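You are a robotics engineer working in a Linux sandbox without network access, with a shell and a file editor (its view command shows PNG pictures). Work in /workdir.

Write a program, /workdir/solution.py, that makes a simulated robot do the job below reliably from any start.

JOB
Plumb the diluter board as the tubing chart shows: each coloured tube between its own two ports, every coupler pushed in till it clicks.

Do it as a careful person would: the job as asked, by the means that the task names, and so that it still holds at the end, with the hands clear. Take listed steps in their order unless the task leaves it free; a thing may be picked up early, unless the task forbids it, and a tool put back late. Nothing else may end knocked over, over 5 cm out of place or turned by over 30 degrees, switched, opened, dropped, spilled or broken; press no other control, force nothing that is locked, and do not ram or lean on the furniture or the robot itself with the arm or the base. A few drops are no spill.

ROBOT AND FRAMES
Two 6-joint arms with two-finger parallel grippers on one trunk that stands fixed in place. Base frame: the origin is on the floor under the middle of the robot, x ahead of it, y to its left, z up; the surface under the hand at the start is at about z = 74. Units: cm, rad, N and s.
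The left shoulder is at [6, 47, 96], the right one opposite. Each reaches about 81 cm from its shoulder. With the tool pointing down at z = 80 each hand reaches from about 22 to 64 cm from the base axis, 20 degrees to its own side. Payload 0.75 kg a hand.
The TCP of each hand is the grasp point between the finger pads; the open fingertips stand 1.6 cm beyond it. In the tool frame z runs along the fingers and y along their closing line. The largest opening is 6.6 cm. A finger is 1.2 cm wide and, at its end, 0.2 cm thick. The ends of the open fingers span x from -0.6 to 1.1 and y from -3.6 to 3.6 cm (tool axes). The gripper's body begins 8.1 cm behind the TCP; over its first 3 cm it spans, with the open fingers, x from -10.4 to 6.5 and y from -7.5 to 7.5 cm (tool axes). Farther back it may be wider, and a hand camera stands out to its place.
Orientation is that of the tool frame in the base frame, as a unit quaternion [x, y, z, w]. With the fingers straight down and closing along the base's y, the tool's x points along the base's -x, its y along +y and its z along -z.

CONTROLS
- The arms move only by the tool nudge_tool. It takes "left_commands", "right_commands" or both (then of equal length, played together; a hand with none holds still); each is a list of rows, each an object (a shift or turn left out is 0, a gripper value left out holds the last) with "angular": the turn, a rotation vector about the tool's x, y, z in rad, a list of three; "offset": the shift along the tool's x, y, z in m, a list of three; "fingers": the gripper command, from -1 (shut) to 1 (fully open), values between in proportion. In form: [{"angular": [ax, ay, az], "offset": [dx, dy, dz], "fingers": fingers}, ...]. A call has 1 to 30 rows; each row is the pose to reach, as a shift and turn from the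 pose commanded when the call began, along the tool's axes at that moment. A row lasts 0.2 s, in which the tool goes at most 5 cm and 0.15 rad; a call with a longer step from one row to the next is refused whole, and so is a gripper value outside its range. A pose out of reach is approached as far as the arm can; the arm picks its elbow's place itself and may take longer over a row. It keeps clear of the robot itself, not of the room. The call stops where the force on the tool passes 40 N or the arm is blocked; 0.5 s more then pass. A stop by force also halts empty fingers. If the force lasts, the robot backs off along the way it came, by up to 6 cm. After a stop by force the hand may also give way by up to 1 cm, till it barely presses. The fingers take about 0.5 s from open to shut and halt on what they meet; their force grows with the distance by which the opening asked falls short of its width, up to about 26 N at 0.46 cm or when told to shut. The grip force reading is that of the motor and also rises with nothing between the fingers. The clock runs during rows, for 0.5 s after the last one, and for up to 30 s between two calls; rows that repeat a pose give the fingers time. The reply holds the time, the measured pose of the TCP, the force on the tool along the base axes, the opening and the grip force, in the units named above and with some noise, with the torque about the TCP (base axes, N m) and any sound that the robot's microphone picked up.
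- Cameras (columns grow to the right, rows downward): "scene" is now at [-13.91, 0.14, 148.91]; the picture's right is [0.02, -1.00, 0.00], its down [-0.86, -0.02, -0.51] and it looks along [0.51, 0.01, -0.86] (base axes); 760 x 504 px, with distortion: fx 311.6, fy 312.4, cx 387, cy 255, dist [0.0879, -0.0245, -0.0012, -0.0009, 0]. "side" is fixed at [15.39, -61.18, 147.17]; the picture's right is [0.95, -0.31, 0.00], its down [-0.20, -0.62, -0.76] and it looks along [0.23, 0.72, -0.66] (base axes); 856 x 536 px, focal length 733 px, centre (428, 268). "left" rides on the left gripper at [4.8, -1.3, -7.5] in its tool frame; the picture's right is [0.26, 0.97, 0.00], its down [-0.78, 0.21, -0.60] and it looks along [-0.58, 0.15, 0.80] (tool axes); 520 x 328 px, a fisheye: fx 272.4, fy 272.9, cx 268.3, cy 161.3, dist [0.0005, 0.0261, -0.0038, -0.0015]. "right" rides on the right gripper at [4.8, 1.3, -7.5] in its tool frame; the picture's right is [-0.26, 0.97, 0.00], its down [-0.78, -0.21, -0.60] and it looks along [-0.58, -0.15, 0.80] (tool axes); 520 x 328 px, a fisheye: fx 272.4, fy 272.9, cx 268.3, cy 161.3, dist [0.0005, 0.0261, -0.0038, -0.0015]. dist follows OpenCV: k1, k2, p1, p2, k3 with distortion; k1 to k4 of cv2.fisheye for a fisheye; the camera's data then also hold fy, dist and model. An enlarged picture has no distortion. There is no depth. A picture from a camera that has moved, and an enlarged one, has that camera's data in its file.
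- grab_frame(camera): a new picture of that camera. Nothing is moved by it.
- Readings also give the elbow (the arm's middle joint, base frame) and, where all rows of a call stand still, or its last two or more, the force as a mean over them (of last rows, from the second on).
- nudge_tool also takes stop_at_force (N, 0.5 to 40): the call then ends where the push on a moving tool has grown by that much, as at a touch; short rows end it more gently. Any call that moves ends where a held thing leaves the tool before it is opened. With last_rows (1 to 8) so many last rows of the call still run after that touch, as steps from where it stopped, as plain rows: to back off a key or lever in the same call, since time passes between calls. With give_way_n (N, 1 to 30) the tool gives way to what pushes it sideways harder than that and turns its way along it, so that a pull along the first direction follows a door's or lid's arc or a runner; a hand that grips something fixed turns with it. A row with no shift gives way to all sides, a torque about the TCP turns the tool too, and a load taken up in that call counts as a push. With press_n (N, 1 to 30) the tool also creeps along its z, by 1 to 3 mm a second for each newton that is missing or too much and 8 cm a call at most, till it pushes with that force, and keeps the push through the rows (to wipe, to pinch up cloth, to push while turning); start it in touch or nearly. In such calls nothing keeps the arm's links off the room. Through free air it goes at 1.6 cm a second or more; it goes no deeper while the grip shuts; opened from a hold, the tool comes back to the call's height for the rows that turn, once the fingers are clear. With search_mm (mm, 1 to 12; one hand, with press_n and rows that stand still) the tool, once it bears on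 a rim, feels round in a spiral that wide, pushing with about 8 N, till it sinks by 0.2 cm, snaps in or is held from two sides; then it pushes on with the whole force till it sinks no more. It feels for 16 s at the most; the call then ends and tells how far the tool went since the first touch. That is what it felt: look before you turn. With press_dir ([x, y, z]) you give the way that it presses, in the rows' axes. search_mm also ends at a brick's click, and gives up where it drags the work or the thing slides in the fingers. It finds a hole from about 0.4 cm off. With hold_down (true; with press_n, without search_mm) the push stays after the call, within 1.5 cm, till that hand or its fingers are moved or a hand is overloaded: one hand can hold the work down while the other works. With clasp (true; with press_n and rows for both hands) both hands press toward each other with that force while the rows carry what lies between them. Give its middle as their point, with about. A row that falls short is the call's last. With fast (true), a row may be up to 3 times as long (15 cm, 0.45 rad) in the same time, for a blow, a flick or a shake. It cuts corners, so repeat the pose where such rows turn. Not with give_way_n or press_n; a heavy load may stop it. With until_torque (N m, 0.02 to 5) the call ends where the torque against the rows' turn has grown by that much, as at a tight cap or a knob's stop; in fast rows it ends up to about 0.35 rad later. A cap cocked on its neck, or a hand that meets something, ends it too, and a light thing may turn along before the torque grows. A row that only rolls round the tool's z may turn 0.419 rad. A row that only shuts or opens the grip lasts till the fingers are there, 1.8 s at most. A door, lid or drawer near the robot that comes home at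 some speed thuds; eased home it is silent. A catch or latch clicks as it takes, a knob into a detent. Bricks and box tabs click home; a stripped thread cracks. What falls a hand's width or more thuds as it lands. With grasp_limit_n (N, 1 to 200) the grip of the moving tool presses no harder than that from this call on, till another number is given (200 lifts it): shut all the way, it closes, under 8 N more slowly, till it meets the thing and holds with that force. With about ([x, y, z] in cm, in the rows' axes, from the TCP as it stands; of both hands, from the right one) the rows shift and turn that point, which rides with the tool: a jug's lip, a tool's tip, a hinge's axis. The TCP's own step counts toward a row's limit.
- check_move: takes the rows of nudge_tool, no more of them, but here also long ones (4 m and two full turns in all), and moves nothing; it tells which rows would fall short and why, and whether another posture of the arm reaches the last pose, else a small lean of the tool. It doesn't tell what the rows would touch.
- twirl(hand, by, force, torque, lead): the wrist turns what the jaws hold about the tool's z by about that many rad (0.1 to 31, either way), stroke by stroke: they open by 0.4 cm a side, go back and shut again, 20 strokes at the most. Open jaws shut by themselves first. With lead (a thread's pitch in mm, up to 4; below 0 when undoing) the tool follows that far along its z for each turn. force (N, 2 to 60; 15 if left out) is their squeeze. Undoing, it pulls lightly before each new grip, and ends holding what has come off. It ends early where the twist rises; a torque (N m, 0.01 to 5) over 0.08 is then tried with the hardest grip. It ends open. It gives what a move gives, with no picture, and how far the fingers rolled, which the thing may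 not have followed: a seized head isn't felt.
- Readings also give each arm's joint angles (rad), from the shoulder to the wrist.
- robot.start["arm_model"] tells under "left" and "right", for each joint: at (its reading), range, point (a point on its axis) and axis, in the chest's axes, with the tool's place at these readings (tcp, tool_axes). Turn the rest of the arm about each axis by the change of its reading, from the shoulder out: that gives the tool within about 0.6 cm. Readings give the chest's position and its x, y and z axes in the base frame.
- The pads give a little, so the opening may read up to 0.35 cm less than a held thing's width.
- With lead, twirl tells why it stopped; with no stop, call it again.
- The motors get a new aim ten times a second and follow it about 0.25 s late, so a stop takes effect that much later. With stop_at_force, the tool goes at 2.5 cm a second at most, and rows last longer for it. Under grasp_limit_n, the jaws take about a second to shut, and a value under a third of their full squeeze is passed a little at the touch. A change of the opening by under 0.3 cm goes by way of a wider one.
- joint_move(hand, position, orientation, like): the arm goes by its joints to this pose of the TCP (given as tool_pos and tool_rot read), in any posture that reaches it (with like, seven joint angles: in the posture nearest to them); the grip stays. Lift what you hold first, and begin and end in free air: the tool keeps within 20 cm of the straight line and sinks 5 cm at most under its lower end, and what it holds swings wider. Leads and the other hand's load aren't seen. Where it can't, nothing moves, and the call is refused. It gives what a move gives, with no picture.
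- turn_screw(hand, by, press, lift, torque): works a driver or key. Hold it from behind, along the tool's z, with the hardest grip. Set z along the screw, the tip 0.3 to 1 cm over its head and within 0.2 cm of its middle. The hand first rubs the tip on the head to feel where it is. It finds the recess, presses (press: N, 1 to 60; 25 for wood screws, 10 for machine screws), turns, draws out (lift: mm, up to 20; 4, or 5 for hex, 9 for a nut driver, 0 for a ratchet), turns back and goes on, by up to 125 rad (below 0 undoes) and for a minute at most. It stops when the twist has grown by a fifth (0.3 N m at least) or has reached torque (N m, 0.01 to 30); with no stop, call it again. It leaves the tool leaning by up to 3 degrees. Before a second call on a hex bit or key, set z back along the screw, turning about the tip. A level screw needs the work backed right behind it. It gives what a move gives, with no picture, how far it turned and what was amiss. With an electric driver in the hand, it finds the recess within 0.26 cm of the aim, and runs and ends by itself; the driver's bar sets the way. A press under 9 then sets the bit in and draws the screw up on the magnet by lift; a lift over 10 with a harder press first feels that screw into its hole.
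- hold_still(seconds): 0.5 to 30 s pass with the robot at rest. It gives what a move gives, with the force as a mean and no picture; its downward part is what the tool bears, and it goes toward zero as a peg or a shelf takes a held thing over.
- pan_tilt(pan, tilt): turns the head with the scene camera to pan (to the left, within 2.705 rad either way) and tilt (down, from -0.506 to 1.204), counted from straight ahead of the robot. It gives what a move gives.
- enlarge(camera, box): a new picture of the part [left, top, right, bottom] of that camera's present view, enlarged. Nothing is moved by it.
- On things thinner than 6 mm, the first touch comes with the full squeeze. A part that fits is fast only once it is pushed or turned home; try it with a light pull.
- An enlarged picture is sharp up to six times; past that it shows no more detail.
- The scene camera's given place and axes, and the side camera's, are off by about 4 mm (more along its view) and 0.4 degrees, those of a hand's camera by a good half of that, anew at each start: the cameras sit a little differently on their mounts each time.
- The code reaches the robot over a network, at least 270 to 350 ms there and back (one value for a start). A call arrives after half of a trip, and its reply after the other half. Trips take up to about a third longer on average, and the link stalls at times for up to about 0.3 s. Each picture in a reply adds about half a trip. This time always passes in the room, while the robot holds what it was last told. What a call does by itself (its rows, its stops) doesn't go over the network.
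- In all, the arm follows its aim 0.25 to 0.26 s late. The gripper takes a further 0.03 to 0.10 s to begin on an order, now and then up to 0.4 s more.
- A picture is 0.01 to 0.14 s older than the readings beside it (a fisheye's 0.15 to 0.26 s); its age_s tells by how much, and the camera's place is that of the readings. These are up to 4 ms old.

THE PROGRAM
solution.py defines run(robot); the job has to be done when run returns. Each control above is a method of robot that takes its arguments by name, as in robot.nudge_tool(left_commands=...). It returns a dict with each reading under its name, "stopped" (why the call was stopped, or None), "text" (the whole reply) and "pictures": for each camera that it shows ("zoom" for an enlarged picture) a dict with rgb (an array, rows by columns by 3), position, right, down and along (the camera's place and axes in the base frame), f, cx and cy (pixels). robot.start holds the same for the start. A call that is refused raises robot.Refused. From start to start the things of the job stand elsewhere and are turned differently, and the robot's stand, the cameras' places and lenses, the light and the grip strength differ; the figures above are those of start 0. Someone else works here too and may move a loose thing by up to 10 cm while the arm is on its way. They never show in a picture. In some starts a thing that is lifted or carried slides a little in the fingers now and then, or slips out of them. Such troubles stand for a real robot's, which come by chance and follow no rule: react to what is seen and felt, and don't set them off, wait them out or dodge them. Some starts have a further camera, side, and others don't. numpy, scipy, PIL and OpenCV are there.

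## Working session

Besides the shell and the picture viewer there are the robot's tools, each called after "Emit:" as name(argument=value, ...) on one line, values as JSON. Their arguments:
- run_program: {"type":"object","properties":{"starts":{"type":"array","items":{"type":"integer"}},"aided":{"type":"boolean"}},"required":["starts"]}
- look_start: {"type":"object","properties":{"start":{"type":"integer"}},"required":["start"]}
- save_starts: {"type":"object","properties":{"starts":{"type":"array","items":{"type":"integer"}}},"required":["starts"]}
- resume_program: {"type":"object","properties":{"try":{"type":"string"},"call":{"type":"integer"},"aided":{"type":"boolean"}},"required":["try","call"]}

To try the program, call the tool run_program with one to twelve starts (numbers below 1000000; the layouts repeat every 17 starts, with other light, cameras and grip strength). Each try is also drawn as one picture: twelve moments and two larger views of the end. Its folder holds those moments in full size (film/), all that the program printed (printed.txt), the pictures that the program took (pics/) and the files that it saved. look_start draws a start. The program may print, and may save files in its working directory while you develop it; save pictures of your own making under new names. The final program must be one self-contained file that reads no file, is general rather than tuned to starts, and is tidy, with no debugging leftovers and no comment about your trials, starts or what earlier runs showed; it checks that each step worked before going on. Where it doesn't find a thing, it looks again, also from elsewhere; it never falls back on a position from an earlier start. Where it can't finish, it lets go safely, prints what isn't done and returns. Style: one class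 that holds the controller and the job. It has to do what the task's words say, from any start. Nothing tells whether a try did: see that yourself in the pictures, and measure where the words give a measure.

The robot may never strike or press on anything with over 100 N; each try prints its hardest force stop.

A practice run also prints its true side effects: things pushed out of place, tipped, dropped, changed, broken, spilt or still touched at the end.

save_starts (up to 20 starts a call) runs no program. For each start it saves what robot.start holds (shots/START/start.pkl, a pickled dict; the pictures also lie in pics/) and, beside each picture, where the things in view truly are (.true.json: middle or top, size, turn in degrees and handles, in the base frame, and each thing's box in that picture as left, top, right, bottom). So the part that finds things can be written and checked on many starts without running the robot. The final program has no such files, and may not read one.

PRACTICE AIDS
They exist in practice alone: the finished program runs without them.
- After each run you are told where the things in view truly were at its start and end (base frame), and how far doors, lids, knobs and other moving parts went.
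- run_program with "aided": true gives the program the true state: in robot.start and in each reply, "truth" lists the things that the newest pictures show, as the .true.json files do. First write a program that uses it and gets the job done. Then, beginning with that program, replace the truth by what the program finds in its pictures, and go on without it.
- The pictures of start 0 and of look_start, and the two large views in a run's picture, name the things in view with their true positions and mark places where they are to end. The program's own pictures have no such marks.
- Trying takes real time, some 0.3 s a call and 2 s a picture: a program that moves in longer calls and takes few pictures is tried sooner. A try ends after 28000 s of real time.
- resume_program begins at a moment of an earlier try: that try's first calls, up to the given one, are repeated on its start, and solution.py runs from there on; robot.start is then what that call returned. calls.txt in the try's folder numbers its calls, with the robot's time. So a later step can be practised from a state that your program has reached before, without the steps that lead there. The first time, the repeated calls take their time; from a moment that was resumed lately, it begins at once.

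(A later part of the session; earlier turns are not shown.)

```bash
cd /workdir; md5sum solution.py dev/solution_031.py; wc -l src/*.py; ls dev; cat dev/build.sh
```

```text
8a5a9d6716fae43eaebefdbfc4e224f1  solution.py
8a5a9d6716fae43eaebefdbfc4e224f1  dev/solution_031.py
  192 src/a_geom.py
  517 src/b_vision.py
  177 src/c_plan.py
  924 src/d_job.py
 1810 total
base.py
build.sh
c1.py
c2.py
c3.py
c4.py
c5.py
c6.py
c7.py
cam.py
col.py
drop.py
e1.py
e2.py
e3.py
e4.py
e5.py
e6.py
e7.py
ed.py
env.py
f1.py
f2.py
f3.py
f4.py
f5.py
f6.py
fits.py
fr.py
g1.py
g2.py
g3.py
g4.py
g5.py
j1.py
j2.py
j3.py
j4.py
j5.py
j6.py
kin.py
logs.py
m.py
ov.py
overviews.pkl
p1.py
p2.py
ports.pkl
pp.py
q1.py
q2.py
q3.py
q4.py
q5.py
q6.py
q7.py
q8.py
r1.py
r2.py
r20.py
r21.py
r220.py
s.py
solution_028.py
solution_031.py
st.py
sv1.py
sv2.py
sv3.py
sv4.py
sv5.py
sv6.py
sv7.py
sv8.py
t1.py
t2.py
t3.py
t4.py
tail.py
v.py
v2.py
vv.py
#!/bin/bash
# build.sh [extra]  -> dev build;  build.sh final -> clean build
cd /workdir
if [ "$1" = final ]; then cat src/*.py > solution.py; else cat src/*.py dev/tail.py $1 > solution.py; fi
python -m py_compile solution.py && wc -l solution.py
```

```bash
cd /workdir; cat src/a_geom.py src/c_plan.py
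```

```text
"""Plumb the diluter board as its tubing chart shows.

Lengths are in cm and angles in rad. A pose is a 4 x 4 matrix in the base frame. A coupler is
a pair (centre, axis), its axis pointing from the tube to the steel stem.
"""
import contextlib
import functools
import itertools

import cv2
import numpy as np
from scipy.optimize import linear_sum_assignment
from scipy.spatial import cKDTree
from scipy.spatial.distance import cdist
from scipy.spatial.transform import Rotation

UP = np.array([0.0, 0.0, 1.0])
SIDE = {"left": 1, "right": -1}
TABLE_Z = 74.0

# The board, in its own frame (x away from the robot, y to the left, z as in the base frame).
PORTS = {
    "splitter A": (3.2, 19.0), "splitter B": (-3.2, 19.0),
    "filter in": (4.8, 6.0), "filter out": (4.8, -6.0),
    "capillary in": (-4.4, 12.0), "capillary out": (-4.4, 2.5),
    "valve in": (-4.4, -4.0), "valve out": (-4.4, -12.0),
    "mixer A": (3.2, -19.0), "mixer B": (-3.2, -19.0),
}
PORT_XY = np.array(list(PORTS.values()))
PLATE_X, PLATE_Y, PLATE_Z, PORT_Z = 8.5, 22.5, 75.1, 78.1
RING_RADIUS, RING_HEIGHT, HOLE_RIM = 0.84, 0.04, 0.41

# The chart, in its own frame (the origin under the middle of its lower edge, x to its back).
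CHART_Y, CHART_HEIGHT, CHART_LEAN = 21.0, 26.5, 0.35
CHART_FOOT = np.array([(-24.0, 11.35), (24.0, 11.35)])      # its lower corners, as if drawn on it


# ---------------------------------------------------------------- geometry

def unit(vector):
    vector = np.asarray(vector, float)
    return vector / np.maximum(np.linalg.norm(vector, axis=-1, keepdims=True), 1e-12)


def distance(a, b):
    return float(np.linalg.norm(np.subtract(a, b)))


def angle_between(a, b):
    return float(np.arccos(np.clip(unit(a) @ unit(b), -1, 1)))


def level(heading):
    return np.array([np.cos(heading), np.sin(heading), 0.0])


def heading_of(vector):
    return float(np.arctan2(vector[1], vector[0]))


def wrapped(angle):
    return (angle + np.pi) % (2 * np.pi) - np.pi


def turn(rotvec):
    return cv2.Rodrigues(np.asarray(rotvec, float))[0]


def rotvec_of(pose):
    return Rotation.from_matrix(pose[:3, :3]).as_rotvec()


def axes(z, x):
    """The rotation with this z axis whose x axis is nearest to x."""
    z = unit(z)
    x = unit(x - z * np.dot(x, z))
    return np.column_stack([x, np.cross(z, x), z])


def pose_of(position, rotation):
    pose = np.eye(4)
    pose[:3, :3], pose[:3, 3] = rotation, position
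    return pose


def shifted(pose, shift):
    return pose_of(pose[:3, 3] + shift, pose[:3, :3])


def inverse(pose):
    return pose_of(-pose[:3, :3].T @ pose[:3, 3], pose[:3, :3].T)


def carry(pose, points):
    return np.asarray(points, float) @ pose[:3, :3].T + pose[:3, 3]


def straight(start, end, stride=3.0, swing=0.1):
    """Evenly spaced poses from start (left out) to end."""
    shift, spin = end[:3, 3] - start[:3, 3], rotvec_of(inverse(start) @ end)
    count = int(max(np.linalg.norm(shift) / stride, np.linalg.norm(spin) / swing)) + 1
    return [pose_of(start[:3, 3] + shift * part, start[:3, :3] @ turn(spin * part))
            for part in np.arange(1, count + 1) / count]


# ---------------------------------------------------------------- the arms

UPPER_ARM, FOREARM, HAND = np.hypot(30, 6), 30.0, 20.0
ELBOW_OFFSET = np.arctan2(6, 30)
FLANGE = np.array([[0.0, 0, 1], [0, 1, 0], [-1, 0, 0]])
JOINTS_LOW = np.array([-2.9, -1.7, 0.15, -2.85, 0.25, -2.9])
JOINTS_HIGH = np.array([2.9, 1.17, 2.95, 2.85, 2.1, 2.9])
STIFFNESS = np.array([8e3, 21e3, 16e3, 13e3, 17e3, 2e3])        # N cm per rad
PLAY = np.array([0.002, 0.013, 0.006, 0.006, 0.004, 0.002])     # each joint's lag from friction
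MOST_TRIM = np.array([0.015, 0.012, 0.015, 0.02, 0.015, 0.03])


def shoulder(hand):
    return np.array([6.0, 47.0 * SIDE[hand], 96.0])


def tool_at(hand, joints):
    """Forward kinematics."""
    sign = -SIDE[hand]
    swivel = turn([0, 0, sign * joints[0]])
    elbow = shoulder(hand) + swivel @ turn([0, joints[1] + ELBOW_OFFSET, 0]) @ UP * UPPER_ARM
    forearm = swivel @ turn([0, joints[1] + joints[2] - np.pi / 2, 0])
    flange = (forearm @ turn([sign * joints[3], 0, 0]) @ turn([0, joints[4], 0])
              @ turn([sign * joints[5], 0, 0]))
    return pose_of(elbow + forearm[:, 0] * FOREARM + flange[:, 0] * HAND, flange @ FLANGE)


def joints_for(hand, pose):
    """Inverse kinematics, elbow up and wrist unflipped; beyond reach the arm is stretched."""
    sign = -SIDE[hand]
    wrist = pose[:3, 3] - pose[:3, 2] * HAND - shoulder(hand)
    span = np.linalg.norm(wrist)
    swivel, rise = heading_of(wrist), np.arcsin(wrist[2] / span)
    difference = UPPER_ARM ** 2 - FOREARM ** 2
    upper = rise + np.arccos(np.clip((span ** 2 + difference) / (2 * UPPER_ARM * span), -1, 1))
    fore = np.arccos(np.clip((span ** 2 - difference) / (2 * FOREARM * span), -1, 1)) - rise
    lift = np.pi / 2 - upper - ELBOW_OFFSET
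    rest = (turn([0, 0, swivel]) @ turn([0, fore, 0])).T @ pose[:3, :3] @ FLANGE.T
    return np.array([sign * swivel, lift, fore + np.pi / 2 - lift,
                     sign * np.arctan2(rest[1, 0], -rest[2, 0]),
                     np.arccos(np.clip(rest[0, 0], -1, 1)),
                     sign * np.arctan2(rest[0, 1], rest[0, 2])])


def sag(hand, joints):
    """How far each joint gives under the arm's weight."""
    reach = distance(tool_at(hand, joints)[:2, 3], shoulder(hand)[:2])
    return np.array([0, 0.00047 * (reach - 9), 0.0063, 0, 0, 0])


def yielding(hand, joints, point, forces):
    """How far the soft joints must be led to make a point of the tool bear with these forces."""
    levers = [carry(tool_at(hand, joints + nudge), point) - carry(tool_at(hand, joints), point)
              for nudge in np.eye(6) * 1e-4]
    return np.asarray(forces) @ np.transpose(levers) * 1e4 / STIFFNESS


# ---------------------------------------------------------------- cameras

def camera_pose(picture):
    left, _, right = np.linalg.svd(
        np.column_stack([picture["right"], picture["down"], picture["along"]]))
    return pose_of(picture["position"], left @ right)


def project(picture, points):
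    """Pixels of base-frame points, as the picture would show them without distortion."""
    local = carry(picture["view"], points)
    depth = np.maximum(local[..., 2:], 0.1)
    return local[..., :2] / depth * picture["f"] + [picture["cx"], picture["cy"]]


def sight(picture, pixels):
    """Unit directions, in the base frame, in which the camera sees these pixels."""
    flat = (np.asarray(pixels, float) - [picture["cx"], picture["cy"]]) / picture["f"]
    local = np.concatenate([flat, np.ones_like(flat[..., :1])], axis=-1)
    return unit(local @ picture["view"][:3, :3])


def at_height(picture, pixels, z):
    rays = sight(picture, pixels)
    return picture["eye"] + rays * (z - picture["eye"][2]) / rays[..., 2:]


def sample(image, pixels):
    return cv2.remap(image, pixels.astype(np.float32), None, cv2.INTER_LINEAR,
                     borderMode=cv2.BORDER_REPLICATE)


# ---------------------------------------------------------------- shapes and ways

GRIP_ANGLE = np.radians(52)     # between the fingers and a coupler that is to be plugged in
FINGER_CORNER = np.array([0.55, 0.0, 1.6])
NECK = 3.4                      # from a coupler's centre to where its tube can be gripped instead
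HELD_WIDTH, PICK_OPENING, WIDE_OPENING = 1.3, 2.7, 5.0
SEATED_Z, HOVER_Z = 78.85, 82.8
STANDOFF = 0.65                 # of a tube's length: how far a loose end stands from an upright one
LONGEST_TUBE = 45.0
DECK_X, DECK_Z = 17.7, 84.1     # the arms keep out of what is behind and below this edge
TABLE_TOP = (-31, 11), (-42, 27.5)      # in the board's frame
OVERHANG = (-33, 11), (-42, 38)         # where a coloured end may hang; black is lost on the floor
BACK_AREA = (10, 22), (-22, 29)         # behind the board, clear of the things on its right

# The board's parts, as (x from, x to, y from, y to, top).
BOARD_PARTS = np.array(
    [(-PLATE_X, PLATE_X, -PLATE_Y, PLATE_Y, PLATE_Z), (-5.5, 5.2, 17.3, 20.7, PORT_Z),
     (-5.5, 5.2, -20.7, -17.3, PORT_Z), (3.2, 6.4, -4.6, 4.6, 78.4),
     (-5.4, -3.4, -12.0, 12.0, 77.3), (-5.3, -3.5, -8.9, -7.1, 79.2),
     (-0.5, 0.5, 20.7, 23.0, 77.2), (-0.5, 0.5, -23.0, -20.7, 77.2)]
    + [(x - 2.0, x + 1.4, y - 1.5, y + 1.5, PORT_Z) for x, y in PORT_XY if abs(y) < 15])
KNOB = (-4.4, -8.0)


def box_points(low, high, spacing=1.5):
    """Points all over the surface of a box."""
    lines = [np.linspace(a, b, int(np.ceil((b - a) / spacing)) + 1) for a, b in zip(low, high)]
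    points = np.stack(np.meshgrid(*lines), axis=-1).reshape(-1, 3)
    return points[((points == low) | (points == high)).any(axis=1)]


@functools.cache
def gripper_points(opening):
    """The surface of a gripper, its cameras and its wrist, in the tool frame."""
    grid = np.meshgrid([0, 0.5, 1, 1.6, 2.4, 3.4, 4.5, 5.6, 6.8, 8], [-1, 0, 1], [0, 1])
    fingers = [finger_points(opening, sign, *grid).reshape(-1, 3) for sign in (1, -1)]
    return np.concatenate(fingers + [
        box_points((-3.5, -7.5, -10.4), (2.6, 7.5, -8.0)),
        box_points((3.0, -2.4, -11.0), (6.3, 2.4, -7.0)),
        box_points((-11.2, -2.2, -13.8), (-5.0, 2.2, -9.6), 2.1),
        box_points((-3.5, -3.5, -23.0), (3.5, 3.5, -11.0), 2.4)])


@functools.cache
def gripper_tree(opening):
    return cKDTree(gripper_points(opening))


def solid_gaps(points, parts):
    """How far points in the board's frame are from the table, its far right and these parts."""
    x, y, z = np.moveaxis(points, -1, 0)
    far_right = np.maximum(11.5 + CHART_LEAN * (z - TABLE_Z) - x, y - BACK_AREA[1][0])
    gaps = np.minimum(z - TABLE_Z, far_right)
    low = z < parts[:, 4].max() + 2
    x, y, z = x[low, None], y[low, None], z[low, None]
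    beyond = np.stack([np.maximum(parts[:, 0] - x, x - parts[:, 1]),
                       np.maximum(parts[:, 2] - y, y - parts[:, 3]), z - parts[:, 4]])
    outside = np.linalg.norm(np.maximum(beyond, 0), axis=0) + np.minimum(beyond.max(axis=0), 0)
    gaps[low] = np.minimum(gaps[low], outside.min(axis=1))
    return gaps


def chart_gaps(points):
    """How far points in the chart's frame are from it."""
    x, y, z = np.moveaxis(points, -1, 0)
    return np.maximum(CHART_LEAN * (z - TABLE_Z) - x, np.abs(y) - CHART_Y)


def arch(first, second, length):
    """Points along a tube whose couplers' centres are this far apart when it lies straight."""
    part = np.linspace(0, 1, 25)[:, None]
    (start, leave), (end, arrive) = [(centre - TIP * axis, -axis)
                                     for centre, axis in (first, second)]
    for handle in np.arange(1.0, length):
        curve = ((1 - part) ** 3 * start + 3 * (1 - part) ** 2 * part * (start + handle * leave)
                 + 3 * (1 - part) * part ** 2 * (end + handle * arrive) + part ** 3 * end)
        if np.linalg.norm(np.diff(curve, axis=0), axis=1).sum() > length - 2 * TIP:
            break
    return curve


def grasp_pose(centre, axis, inward, angle, aside):
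    """The tool's pose on a coupler, the fingers coming in along inward, at angle to its axis.

    The coupler lies aside from the middle between the fingers. Their ends stay well behind the
    barrel's front, which has to reach the port."""
    rotation = axes(np.cos(angle) * axis + np.sin(angle) * inward, axis)
    standing = ramp(abs(axis[2]), 0.2, 0.6)
    lowest = (max(np.cos(angle), 0) * 2 * FINGER_CORNER[0]
              + 1.2 * abs(rotation[2, 1]) * (1 - standing))
    depth = 0.57 - lowest + 0.25 * standing
    corner = centre - 0.15 * axis + depth * inward - aside * rotation[:, 1]
    return pose_of(corner - rotation @ FINGER_CORNER, rotation)


def neck_of(held):
    """How far behind the usual place the fingers have this coupler."""
    return float((held[0] - FINGER_CORNER) @ held[1]) - 0.15


def by_its_arch(plan):
    return neck_of(plan["held"]) > NECK + 0.5


def backed_off(grasp, back):
    """The pose from which the fingers slide onto a coupler."""
    return shifted(grasp, back * unit(UP - 2 * grasp[:3, 2]))


def posed(held, centre, axis, inward):
    """The tool's pose that has the held coupler at this place, the fingers coming along inward."""
    rotation = axes(axis, inward) @ axes(held[1], UP).T
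    return pose_of(centre - rotation @ held[0], rotation)


def straightened(curve, index):
    """The coupler at the curve's end, were the tube straight from this point on, and how far."""
    axis = unit(curve[index + 1] - curve[index - 1])
    neck = np.linalg.norm(np.diff(curve[index:], axis=0), axis=1).sum() + TIP
    return (curve[index] + neck * axis, axis), neck


def moved(pose, coupler):
    return carry(pose, coupler[0]), pose[:3, :3] @ coupler[1]


def standing_at(place, port):
    """A loose coupler that stands on its tip at this place, its tube arching over from the port."""
    axis = 0.6 * unit((place - port) * [1, 1, 0]) - 0.8 * UP
    return np.array([*place[:2], TABLE_Z + resting_height(axis)]), axis


def along_line(stops, count):
    """Evenly spaced points on the line through these stops."""
    run = np.concatenate([[0], np.cumsum(np.linalg.norm(np.diff(stops, axis=0), axis=1) + 1e-6)])
    marks = np.linspace(0, run[-1], count)
    return np.column_stack([np.interp(marks, run, column) for column in np.transpose(stops)])


def swing_onto(direction, goal):
    """The least turn, as a rotation vector, that takes one direction onto another."""
    return unit(np.cross(direction, goal)) * angle_between(direction, goal)


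def tilt_and_yaw(start, end):
    """The turn from one pose to another, as a tilt (a level rotation vector) and then a yaw."""
    rotation = end[:3, :3] @ start[:3, :3].T
    tilt = swing_onto(rotation[2], UP)
    return tilt, heading_of(rotation @ turn(tilt)[0])


def carrying(start, point, stops, tilt, yaw, timing):
    """Tool poses that take a point of the tool by the stops, while it tilts and yaws.

    timing gives the shares of the way at which tilting, then yawing, begin and end."""
    stops = np.array([carry(start, point), *stops])
    rate = np.linalg.norm(tilt) / (timing[1] - timing[0]) + abs(yaw) / (timing[3] - timing[2])
    count = int(max(np.linalg.norm(np.diff(stops, axis=0), axis=1).sum() / 2, rate / 0.09)) + 2
    path = []
    for share, place in zip(np.linspace(0, 1, count), along_line(stops, count)):
        rotation = (turn(UP * yaw * ramp(share, *timing[2:]))
                    @ turn(tilt * ramp(share, *timing[:2])) @ start[:3, :3])
        path.append(pose_of(place - rotation @ point, rotation))
    return path[1:]


def trailed(loose, stops, length, standoff):
    """Where a tube's loose end comes to rest when the other goes by the stops.

    standoff is the share of the tube's length that the ends are then apart at the most."""
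    loose = loose[:2]
    for share, held in zip(np.linspace(0, 1, 40), along_line(stops, 40)[:, :2]):
        reach = length * (1 - (1 - standoff) * ramp(share, 0, 0.5))
        loose = held + unit(loose - held) * np.clip(distance(loose, held), 0.85 * reach, reach)
    return np.array([*loose, TABLE_Z + BARREL])
```

```bash
cd /workdir; cat src/b_vision.py
```

```text
# ---------------------------------------------------------------- looking

HUES = {"blue": 220, "green": 139, "red": 2, "yellow": 47}
COLOURS = (*HUES, "black")


def ramp(values, zero, one):
    return np.clip((values - zero) / (one - zero), 0, 1)


def grey_cast(rgb):
    """The colour that this camera gives to grey things, which are bluer than board and chart."""
    pixels = cv2.blur(rgb.astype(np.float32), (5, 5))[::4, ::4].reshape(-1, 3)
    pixels = pixels[(pixels.min(axis=1) > 35) & (pixels.max(axis=1) < 245)]
    tints = pixels / pixels.mean(axis=1, keepdims=True)
    blueness = tints[:, 2] - tints[:, 0]
    return np.median(tints[blueness >= np.median(blueness)], axis=0)


def develop(shot, place, cast=None):
    """An enlarged picture, taken from this place, with its colour cast taken out."""
    cast = grey_cast(shot["rgb"]) if cast is None else cast
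    rgb = cv2.GaussianBlur((shot["rgb"] / cast / 255).astype(np.float32), (0, 0), 0.7)
    value = rgb.max(axis=2)
    return {"rgb": rgb, "hsv": cv2.cvtColor(rgb, cv2.COLOR_RGB2HSV), "cast": cast,
            "shade": np.log(value + 0.03) + 0.6 * (value - rgb.min(axis=2)) / (value + 0.1),
            "eye": place[:3, 3], "view": inverse(place),
            "f": shot["f"], "cx": shot["cx"], "cy": shot["cy"]}


def disc(radius):
    return cv2.getStructuringElement(cv2.MORPH_ELLIPSE, (2 * int(radius) + 1,) * 2)


def likeness(picture, colour, depth):
    """For each pixel, from 0 to 1, how much it looks like a tube of this colour at this depth."""
    hue, saturation, value = cv2.split(picture["hsv"])
    if colour in HUES:
        off_hue = np.abs((hue - HUES[colour] + 180) % 360 - 180)
        slack = 10 if colour == "yellow" else 24
        return ramp(off_hue, slack, slack / 2) * ramp(saturation, 0.3, 0.5)
    scale = picture["f"] / depth
    around = cv2.morphologyEx(cv2.medianBlur(value, 5), cv2.MORPH_CLOSE,
                              np.ones((2 * int(2.2 * scale) + 1,) * 2, np.uint8))
    dark = ramp(value / (around + 0.01), 0.6, np.interp(scale, (15, 25), (0.42, 0.28)))
    dark = cv2.morphologyEx(dark, cv2.MORPH_CLOSE, disc(4))
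    return dark * ramp(saturation * value / (around + 0.01), 0.25, 0.12)


def cover(picture, bodies):
    """A mask of what these convex bodies, each a set of points, hide in the picture."""
    mask = np.zeros(picture["shade"].shape, np.uint8)
    for points in bodies:
        pixels = np.clip(project(picture, points), -9999, 9999).astype(np.int32)
        cv2.fillConvexPoly(mask, cv2.convexHull(pixels), 1)
    return mask.astype(np.float32)


def scattered(spread, count):
    return np.random.default_rng(0).uniform(-1, 1, (int(count), len(spread))) * spread


def climb(score, trials, step, rounds=10):
    """The best parameters, and their score, found by scattering ever closer round the best."""
    random = np.random.default_rng(0)
    for _ in range(rounds):
        best = trials[np.argsort(-score(trials))[:8]]
        scatter = random.normal(size=(len(best), 40, len(step))) * step
        trials = np.concatenate([best, (best[:, None] + scatter).reshape(-1, len(step))])
        step = step * 0.8
    scores = score(trials)
    return trials[scores.argmax()], float(scores.max())


def fit_edges(picture, outline, start, spread, reach, hidden=None):
    """Lay a model's outline on the picture's edges, keeping within spread of start.

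    outline(parameters) gives points and their outward directions. Returns the parameters and
    the share of the points in view that ended on an edge."""
    spread = np.asarray(spread, float)
    parameters = np.array(start, float)
    height, width = picture["shade"].shape
    for window in np.geomspace(max(reach, 2.5), 2.5, 6):
        points, outward = outline(parameters)
        pixels = project(picture, points)
        normals = unit(project(picture, points + 0.01 * outward) - pixels)
        steps = np.arange(-np.ceil(window) - 1, np.ceil(window) + 1.1, 0.25)
        across = pixels[:, None] + steps[:, None] * normals[:, None]
        sideways = normals[:, None, ::-1] * [1, -1]
        profile = sum(sample(picture["rgb"], across + side * sideways) for side in (-1.5, 0, 1.5))
        slope = np.linalg.norm(profile[:, 8:] - profile[:, :-8], axis=2)
        slope /= profile.mean(axis=(1, 2))[:, None] + 0.15
        steps = steps[4:-4]
        peak = (slope * np.exp(-0.5 * (steps / window) ** 2)).argmax(axis=1)
        strength = slope[np.arange(len(peak)), peak]
        crest = np.maximum(slope - 0.6 * strength[:, None], 0)
        crest *= np.abs(steps - steps[peak][:, None]) < 2
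        misses = (crest * steps).sum(axis=1) / (crest.sum(axis=1) + 1e-9)
        seen = ((pixels > 2) & (pixels < [width - 3, height - 3])).all(axis=1)
        if hidden is not None:
            seen &= sample(hidden, pixels[None])[0] < 0.5
        trust = seen * ramp(strength, 0.06, 0.3)
        gradient = np.column_stack([
            ((project(picture, outline(parameters + nudge)[0]) - pixels) * normals).sum(axis=1)
            for nudge in np.diag(spread * 1e-3)]) * 1e3
        change = np.zeros(len(spread))
        for scale in (window, window / 2, window / 4):
            weights = 2 * trust / (1 + ((misses - gradient @ change) / scale) ** 2) ** 2
            change = np.linalg.solve(
                gradient.T * weights @ gradient + np.eye(len(spread)),
                gradient.T @ (weights * misses) - (parameters - start) / spread)
        parameters = parameters + change * spread
    on_edge = (np.abs(misses - gradient @ change) < 1.2) & (trust > 0.2)
    return parameters, on_edge.sum() / max(seen.sum(), 0.4 * len(seen))


# A coupler's profile, as (place along its axis, radius).
BARREL, STEM, TUBE, TIP = 0.74, 0.32, 0.27, 2.1
FRONT_RIM = np.array([(0.62, BARREL), (0.7, 0.66)])
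REAR_RIM = np.array([(-1.7, BARREL), (-TIP, 0.49)])
TIP_RIM = np.array([(1.8, STEM), (TIP, 0.17)])


def silhouette(eye, centres, axis, stem=False):
    """Points on the outlines of couplers seen from eye, and the outward direction at each."""
    to_eye = eye - centres
    along = (to_eye * axis).sum(axis=-1, keepdims=True)
    away = np.maximum(np.linalg.norm(to_eye - along * axis, axis=-1, keepdims=True), 1.5)
    sideways = np.cross(axis, to_eye) / away
    lengthways = axis * np.linalg.norm(to_eye, axis=-1, keepdims=True) / away
    sides = [(place, BARREL) for place in np.linspace(-1.6, 0.55, 12)]
    ends = [(FRONT_RIM, 1, (0.4, 0.46, 0.52, 0.58)), (REAR_RIM, -1, (0.37, 0.44))]
    if stem:
        sides += [(place, STEM) for place in np.linspace(1.1, 1.7, 4)]
        ends += [(FRONT_RIM, 1, (0.05, 0.15, 0.25, 0.63)), (TIP_RIM, 1, (0.03, 0.09))]
    points, outward = [], []
    for place, radius in sides:
        for sign in (1, -1):
            points.append(centres + place * axis
                          + sign * sideways * radius / np.sqrt(1 - (radius / away) ** 2))
            outward.append(sign * sideways)
    for rim, end, offsets in ends:
        for offset in offsets:
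            bulge = np.sqrt(rim[:, 1] ** 2 - offset ** 2) * np.sign(end * (rim[:, 0] - along))
            places = along + (rim[:, 0] - along) * away / (away - bulge)
            place = end * (end * places).max(axis=-1, keepdims=True)
            for sign in (1, -1):
                points.append(centres + place * axis + sign * offset * sideways)
                outward.append(end * lengthways)
    return np.stack(points, axis=-2), np.stack(outward, axis=-2)


def coupler_scores(picture, like, centres, axis, gap, hidden=None):
    """How well couplers at these places match the likeness image: 1 at best, 0 for no match."""
    def look(points):
        pixels = project(picture, points)
        seen = 1 if hidden is None else 1 - sample(hidden, pixels)
        return sample(like, pixels) * seen + 0.3 * (1 - seen)

    points, outward = silhouette(picture["eye"], centres, axis)
    contrast = look(points - gap * outward) - look(points + gap * outward)
    spine = look(centres[:, None] + np.array([-3.0, -2.5, -1.5, -0.7, 0.1, 1.7])[:, None]
                 * axis[:, None])
    return 0.7 * contrast.mean(axis=1) + spine @ [0.075, 0.075, 0.05, 0.05, 0.05, -0.15]


def edge_scores(picture, centres, axis, gap, hidden):
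    """How much the picture changes across the outlines of couplers at these places, up to 1."""
    points, outward = silhouette(picture["eye"], centres, axis, stem=True)
    inside, outside = (sample(picture["rgb"], project(picture, points + side * outward))
                       for side in (-gap, gap))
    change = np.linalg.norm(inside - outside, axis=-1) / ((inside + outside).mean(axis=-1) + 0.1)
    seen = 1 - sample(hidden, project(picture, points))
    return (np.tanh(4 * change) * seen + 0.5 * (1 - seen)).mean(axis=1)


def fit_coupler(picture, colour, centre, axis, reach, lean, hidden, pinch=None):
    """Find a coupler within reach (cm) and lean (rad) of a guess in a close picture.

    pinch is the closing line of the fingers if they hold it. Returns its centre and axis, how
    well its colour matches and how much of its outline lies on edges, both from 0 to 1."""
    depth = distance(centre, picture["eye"])
    like = likeness(picture, colour, depth)
    sideways = np.cross(axis, centre - picture["eye"]) if pinch is None else pinch
    shifts = axes(sideways, centre - picture["eye"])
    tilts = axes(axis, sideways)[:, :2]
    spread = np.array([min(reach, 2.0), reach, reach, lean, lean])
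    step, slack = np.array([0.4, 0.15, 0.15, 0.08, 0.1]), np.array([0.6, 0.2, 0.2, 0.1, 0.15])
    if pinch is not None:
        spread[2:4] = step[2:4] = slack[2:4] = 0.03, 0.015

    def placed(parameters):
        return (centre + parameters[..., :3] @ shifts.T,
                unit(axis + parameters[..., 3:] @ tilts.T))

    def score(gap, edges):
        return lambda trials: (
            coupler_scores(picture, like, *placed(trials), max(gap, 0.1), hidden)
            + (edges and edges * edge_scores(picture, *placed(trials), gap, hidden))
            - 0.02 * ((trials / spread) ** 2).sum(axis=1))

    def outline(parameters):
        return silhouette(picture["eye"], *placed(parameters), stem=True)

    def refined(start, slack, bonus=0.0):
        fine, on_edge = fit_edges(picture, outline, start, slack,
                                  0.06 * picture["f"] / depth, hidden)
        return on_edge + bonus, on_edge, fine

    fits = [] if pinch is None else [refined(np.zeros(5), slack * [1, 1, 1, 1, 0.3], 0.12)]
    if not fits or fits[0][1] < 0.85:
        rough, _ = climb(score(0.25, 0), scattered(spread, 400 + 1500 * reach ** 2), step, 6)
        seeds = [[rough, 0 * rough]]
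        if lean > 0.5:
            seeds += [[climb(score(0.25, 0),
                             [*rough[:4], tilt] + scattered(step * [4, 4, 4, 3, 0], 900),
                             step * [1, 1, 1, 1, 0], 3)[0]] for tilt in (-1.4, -0.55, 0, 0.55, 1.4)]
        for guesses in seeds:
            near = np.concatenate([guess + scattered(step * 1.5, 1500) for guess in guesses])
            rough, _ = climb(score(0.07, 2), near, step / 2, 8)
            rough, _ = climb(score(0.035, 3), rough[None], step / 4, 6)
            found = placed(rough)[1]
            oddness = (ramp(found[2], 0.15, 0.6) + angle_between(found, axis) / 3) * (pinch is None)
            fits += [refined(rough + [0, 0, 0, 0, tilt], slack, -0.3 * (abs(tilt) + oddness))
                     for tilt in (0, 0.1, -0.1)]
    _, on_edge, fine = max(fits, key=lambda fit: fit[0])
    match = coupler_scores(picture, like, *placed(fine[None]), 0.12, hidden)[0]
    return *placed(fine), match, on_edge


def fit_tube(picture, colour, centre, axis, reach, hidden):
    """Find a stretch of tube within reach of a guess, its width telling how far off it is.

    Returns a point of it and its direction, or None."""
    depth = distance(centre, picture["eye"])
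    like = likeness(picture, colour, depth) * (1 - hidden)
    ray = unit(centre - picture["eye"])
    sideways = unit(np.cross(axis, ray))
    run = np.repeat(np.linspace(-1.5, 1.5, 11), 2)[:, None]
    signs = np.tile([1, -1], 11)[:, None]
    spread = np.array([max(reach, 1.5), reach, 0.7, 0.15])

    def outline(parameters, radius=TUBE):
        away, aside, slant, bend = np.moveaxis(parameters, -1, 0)[..., None, None]
        spine = centre + away * ray + run * axis + (aside + slant * run + bend * run ** 2) * sideways
        outward = signs * unit(np.cross(axis + (slant + 2 * bend * run) * sideways,
                                        spine - picture["eye"]))
        return spine + radius * outward, outward

    def score(trials):
        inside, outside = (sample(like, project(picture, outline(trials, TUBE + gap)[0]))
                           for gap in (-0.08, 0.08))
        return (inside - outside).mean(axis=1) - 0.05 * ((trials / spread) ** 2).sum(axis=1)

    rough, match = climb(score, scattered(spread, 4000 * reach), np.array([0.6, 0.1, 0.1, 0.04]))
    fine, on_edge = fit_edges(picture, outline, rough, [1.5, 0.2, 0.1, 0.04],
                              0.06 * picture["f"] / depth, hidden)
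    if match < 0.4 or on_edge < 0.6:
        return None
    return centre + fine[0] * ray + fine[1] * sideways, unit(axis + fine[2] * sideways)


def coupler_cover(picture, centre, axis):
    """A mask of what this coupler hides."""
    frame = pose_of(centre, axes(axis, centre - picture["eye"]))
    return cover(picture, [carry(frame, np.concatenate([circle(radius + 0.04, 16) + place * UP
                                                        for place in places]))
                           for radius, places in ((BARREL, (-1.8, 0.7)), (STEM, (0.7, 2.0)))])


def circle(radius, count):
    angles = np.arange(count) * 2 * np.pi / count
    return radius * np.column_stack([np.cos(angles), np.sin(angles), np.zeros(count)])


def ring_contrast(picture, centres, radius, hidden=None):
    """How much paler than a port's ring, at each of these places, a circle of this radius is."""
    pale, dark = (project(picture, centres[:, None] + circle(size, 16)) for size in (radius, 0.64))
    contrast = np.tanh(2 * (sample(picture["shade"], pale) - sample(picture["shade"], dark)))
    if hidden is None:
        return contrast.mean(axis=1)
    seen = 1 - np.maximum(sample(hidden, pale), sample(hidden, dark))
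    return (contrast * seen).sum(axis=1) / np.maximum(seen.sum(axis=1), 10)


def ring_scores(picture, centres, hidden=None):
    return ring_contrast(picture, centres, RING_RADIUS + 0.18, hidden)


def fit_port(picture, centre, reach, hidden, neighbours=()):
    """Find a port within reach of a guess: (centre, normal), or None.

    A port is a dark ring on a paler block, with a bright rim round its hole. A ring that
    could as well be one of the neighbours is passed over."""
    frame = axes(centre - picture["eye"], UP)
    spread = np.array([0.7, 1, 1]) * reach
    rim, ray = circle(1, 64), frame[:, 2]
    wall = RING_HEIGHT * (rim @ ray < 0)[:, None]

    def score(trials):
        centres = centre + trials @ frame.T
        return (ring_scores(picture, centres, hidden)
                + 0.4 * ring_contrast(picture, centres, HOLE_RIM, hidden)
                - 0.03 * ((trials / spread) ** 2).sum(axis=1))

    def outline(parameters):
        tilt = turn([*parameters[3:], 0])
        return (centre + frame @ parameters[:3] + (RING_RADIUS * rim - wall * UP) @ tilt.T,
                unit(np.cross(ray, np.cross(UP, rim) @ tilt.T)))

    trials = scattered(spread, 600 + 2500 * reach ** 2)
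    for _ in range(4):
        rough, _ = climb(score, trials, np.array([0.06, 0.1, 0.5]))
        fine, on_edge = fit_edges(picture, outline, [*rough, 0, 0], [0.2, 0.2, 1.0, 0.06, 0.06],
                                  0.1 * picture["f"] / distance(centre, picture["eye"]), hidden)
        found = centre + frame @ fine[:3]
        bright_rim = ring_contrast(picture, found[None], HOLE_RIM, hidden)[0]
        dark_ring = ring_scores(picture, found[None], hidden)[0]
        leeway = min([reach + 1.5] + [distance(found[:2], other[:2]) - 1 for other in neighbours])
        if (2 * on_edge + dark_ring + bright_rim > (2.4 if bright_rim > 0.08 or reach < 1 else 2.7)
                and distance(found[:2], centre[:2]) < leeway):
            return found, turn([*fine[3:], 0]) @ UP
        trials = trials[np.linalg.norm(trials[:, :2] - rough[:2], axis=1) > 0.4 * min(reach, 2)]
    return None


def flat_pose(parameters):
    return pose_of([parameters[0], parameters[1], 0], turn([0, 0, parameters[2]]))


def find_board(picture):
    """The board's pose, from the pattern of its ten rings, and how clearly they show."""
    cell = 0.25
    xs, ys = np.arange(25, 80, cell), np.arange(-45, 45, cell)
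    grid = np.stack(np.meshgrid(xs, ys, [PORT_Z], indexing="ij"), axis=-1)[:, :, 0]
    rings = np.stack([ring_scores(picture, row) for row in grid]).astype(np.float32)

    def score(trials):
        places = (trials[:, :1] + 1j * trials[:, 1:2]
                  + np.exp(1j * trials[:, 2:]) * (PORT_XY @ [1, 1j]))
        cells = np.stack([places.imag - ys[0], places.real - xs[0]], axis=-1) / cell
        return sample(rings, cells).mean(axis=1)

    peaks = np.argwhere((rings == cv2.dilate(rings, disc(4))) & (rings > 0.25))
    peaks = peaks[np.argsort(-rings[tuple(peaks.T)])[:80]]
    if len(peaks) < 5:
        return np.eye(4), 0.0
    trials = np.array([[*(grid[tuple(peak)][:2] - turn([0, 0, yaw])[:2, :2] @ port), yaw]
                       for peak in peaks for port in PORT_XY[4:8]
                       for yaw in np.arange(-0.6, 0.61, 0.02)])
    best, match = climb(score, trials, np.array([0.15, 0.15, 0.01]))
    return flat_pose(best), match


def finger_points(opening, sign, back, x, y):
    """Points of a finger, back from its end: x from -1 to 1 across it, y from 0 to 1 outward."""
    back, x, y = np.broadcast_arrays(back, x, y)
    thickness = (1 - y) * 0.088 * back + y * (0.17 + 0.29 * back)
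    return np.stack([x * (0.55 + 0.27 * back), sign * (opening / 2 + thickness), 1.6 - back],
                    axis=-1)


def finger_cover(picture, tool, opening):
    corners = np.meshgrid([0, 6.0], [-1, 1], [0, 1])
    return cover(picture, [carry(tool, finger_points(opening, sign, *corners).reshape(-1, 3))
                           for sign in (1, -1)])


def fit_fingers(picture, tool, opening):
    """How far the fingers seem to lie from their place, in tool axes, and how sure that is."""
    back, across = np.linspace(0.15, 1.6, 10), np.linspace(-0.75, 0.75, 10)
    points = np.concatenate([finger_points(opening, sign, *edge) for sign in (1, -1)
                             for edge in ((back, 1, 1), (back, -1, 0), (0, across, 0))])
    outward = np.repeat(unit([direction for sign in (1, -1) for direction in
                              ((1, 0.3 * sign, 0.8), (0, -sign, 0), (0, -sign, 0))]), 10, axis=0)

    def score(trials):
        outside, inside = (sample(picture["shade"], project(
            picture, carry(tool, points + gap * outward + trials[:, None]))) for gap in (0.1, -0.1))
        return np.tanh(2 * (outside - inside)).mean(axis=1)

    rough, _ = climb(score, scattered([1, 1, 1], 4000), np.full(3, 0.1))
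    return fit_edges(picture, lambda shift: (carry(tool, points + shift), outward @ tool[:3, :3].T),
                     rough, np.full(3, 0.3), 0.06 * picture["f"] / 10)


def thick_spots(like, radius, count):
    """Pixels in the middle of the thickest patches of a likeness image, the thickest first."""
    mean = cv2.GaussianBlur(like, (0, 0), 0.6 * radius)
    spots = np.argwhere((mean == cv2.dilate(mean, disc(2 * radius))) & (mean > 0.35))
    kept = []
    for spot in spots[np.argsort(-mean[tuple(spots.T)])][:50 * count]:
        if len(kept) < count and all(distance(spot[::-1], other) > 2 * radius for other in kept):
            kept.append(spot[::-1].astype(float))
    return kept


def match_dots(dots):
    """Match ten pixels to the pattern of the ports: (worst miss, port of each, homography)."""
    pattern = -PORT_XY[:, ::-1]
    scaled = [(points - points.mean(axis=0)) / points.std(axis=0) * pattern.std(axis=0)
              for points in (dots, pattern)]
    _, order = linear_sum_assignment(cdist(*scaled, "sqeuclidean"))
    mapping, _ = cv2.findHomography(dots, pattern[order])
    if mapping is None:
        return np.inf, order, mapping
    misses = cv2.perspectiveTransform(dots[None], mapping)[0] - pattern[order]
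    return np.abs(misses).max(), order, mapping


def read_chart(picture, board):
    """The two ports of each colour, as the dots on the chart show, and its pose; or None.

    Lettering can look like a black dot, so the dots are those that fit the ports best."""
    hue, saturation, _ = cv2.split(cv2.blur(picture["hsv"], (5, 5)))
    field = (np.abs(hue - 42) < 14) & (saturation > 0.14) & (saturation < 0.42)
    table = [(x, y, z) for x in (-60, 9) for y in (-40, 40) for z in (TABLE_Z, 75.5)]
    field = field * (1 - cover(picture, [carry(board, table)]))
    field = cv2.morphologyEx(field.astype(np.uint8), cv2.MORPH_OPEN, disc(2))
    contours, _ = cv2.findContours(field, cv2.RETR_EXTERNAL, cv2.CHAIN_APPROX_SIMPLE)
    if not contours:
        return None
    sheet = cv2.fillConvexPoly(np.zeros(field.shape, np.float32),
                               cv2.convexHull(max(contours, key=cv2.contourArea)), 1)
    depth = distance(carry(board, [18, 0, 87]), picture["eye"])
    pairs = [itertools.combinations(thick_spots(likeness(picture, colour, depth) * sheet,
                                                0.7 * picture["f"] / depth, count), 2)
             for colour, count in zip(COLOURS, (3, 3, 3, 3, 8))]
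    fits = [match_dots(np.concatenate(dots)) for dots in itertools.product(*pairs)]
    miss, order, mapping = min(fits, key=lambda fit: fit[0], default=(np.inf, None, None))
    if miss > 0.7:
        return None
    names = np.array(list(PORTS))[order].reshape(-1, 2).tolist()
    corners = cv2.perspectiveTransform(CHART_FOOT[None], np.linalg.inv(mapping))[0]
    left, right = at_height(picture, corners, TABLE_Z)
    return (dict(zip(COLOURS, names)),
            flat_pose([*(left + right)[:2] / 2, heading_of(left - right) - np.pi / 2]))


def floor_under(board, point):
    x, y, _ = carry(inverse(board), point)
    return PLATE_Z if abs(x) < PLATE_X - 0.3 and abs(y) < PLATE_Y - 0.3 else TABLE_Z


def resting_height(axis):
    """How high a coupler's centre is above what it lies or stands on."""
    sink = np.abs(axis[..., 2])
    return np.maximum(TIP * sink, 0.6 * sink + BARREL * np.sqrt(1 - sink ** 2))


def strand_score(like, start, toward, scale, length, swing):
    """How well a tube leaves the pixel start in about this direction, from 0 to 1.

    scale is the number of pixels to a cm."""
    def look(points):
        return sample(like, np.stack([points.real, points.imag], axis=-1))

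    offsets, bends = np.meshgrid(np.linspace(-swing, swing, 21), np.linspace(-0.3, 0.3, 25))
    steps = 0.5 * scale * np.exp(1j * (heading_of(toward) + offsets.reshape(-1, 1)
                                       + bends.reshape(-1, 1) * np.arange(0, length, 0.5)))
    line = complex(*start) + np.cumsum(steps, axis=1)
    beside = (look(line + 1.6j * steps) + look(line - 1.6j * steps)) / 2
    return float((look(line) - beside).mean(axis=1).max())


def end_score(picture, like, centre, axis):
    """0 where a tube leaves this coupler's rear and none its front; less where it isn't so."""
    rear, front = project(picture, [centre - TIP * axis, centre + 0.7 * axis])
    scale = picture["f"] / distance(centre, picture["eye"])
    return 0.3 * (strand_score(like, rear, rear - front, scale, 7, 0.7) - 1
                  - strand_score(like, front, front - rear, scale, 4, 1.2))


def resting_coupler(picture, like, board, pixel, outward_from=None):
    """The coupler that best explains a thick patch of the overview, and its score.

    It lies flat, or stands on its tip if its tube arches over from the port outward_from."""
    below = at_height(picture, pixel, 76.0)
    floor = floor_under(board, below)

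    def placed(trials):
        heading, dip = trials[..., 2], np.clip(trials[..., 3], 0, 1.5)
        axis = np.stack([np.cos(heading) * np.cos(dip), np.sin(heading) * np.cos(dip),
                         -np.sin(dip)], axis=-1)
        height = floor + resting_height(axis) - 0.7 * axis[..., 2]
        return at_height(picture, pixel + trials[..., :2], height[..., None]) + 0.7 * axis, axis

    def score(trials):
        centres, axis = placed(trials)
        if outward_from is None:
            oddness = np.abs(axis[:, 2])
        else:
            usual = 0.6 * unit((centres - outward_from) * [1, 1, 0]) - 0.8 * UP
            oddness = 0.5 * np.linalg.norm(axis - usual, axis=1)
        end_on = ramp(np.abs(axis @ sight(picture, pixel)), 0.9, 1.0)
        return coupler_scores(picture, like, centres, axis, 0.2) - 0.15 * oddness - 0.3 * end_on

    scale = picture["f"] / distance(picture["eye"], below)
    trials = np.random.default_rng(0).uniform([-0.5 * scale, -0.5 * scale, -np.pi, -0.5],
                                              [0.5 * scale, 0.5 * scale, np.pi, 1.4], (1000, 4))
    step = np.array([0.15 * scale, 0.15 * scale, 0.15, 0.15])
    best, _ = climb(score, trials, step, 5)
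    fits = [climb(score, best + [[0, 0, flip, 0]], step / 2, 5) for flip in (0, np.pi)]
    return max(((placed(fit), match + end_score(picture, like, *placed(fit)))
                for fit, match in fits), key=lambda fit: fit[1])


def upright_coupler(picture, like, centre):
    """The coupler that stands in a port with its centre near this place, and its score."""
    def score(shifts):
        return (coupler_scores(picture, like, centre + shifts, np.tile(-UP, (len(shifts), 1)), 0.2)
                - 0.1 * (shifts ** 2).sum(axis=1))

    shift, match = climb(score, scattered([0.5, 0.5, 0.5], 200), np.full(3, 0.1), 3)
    return (centre + shift, -UP), match
```

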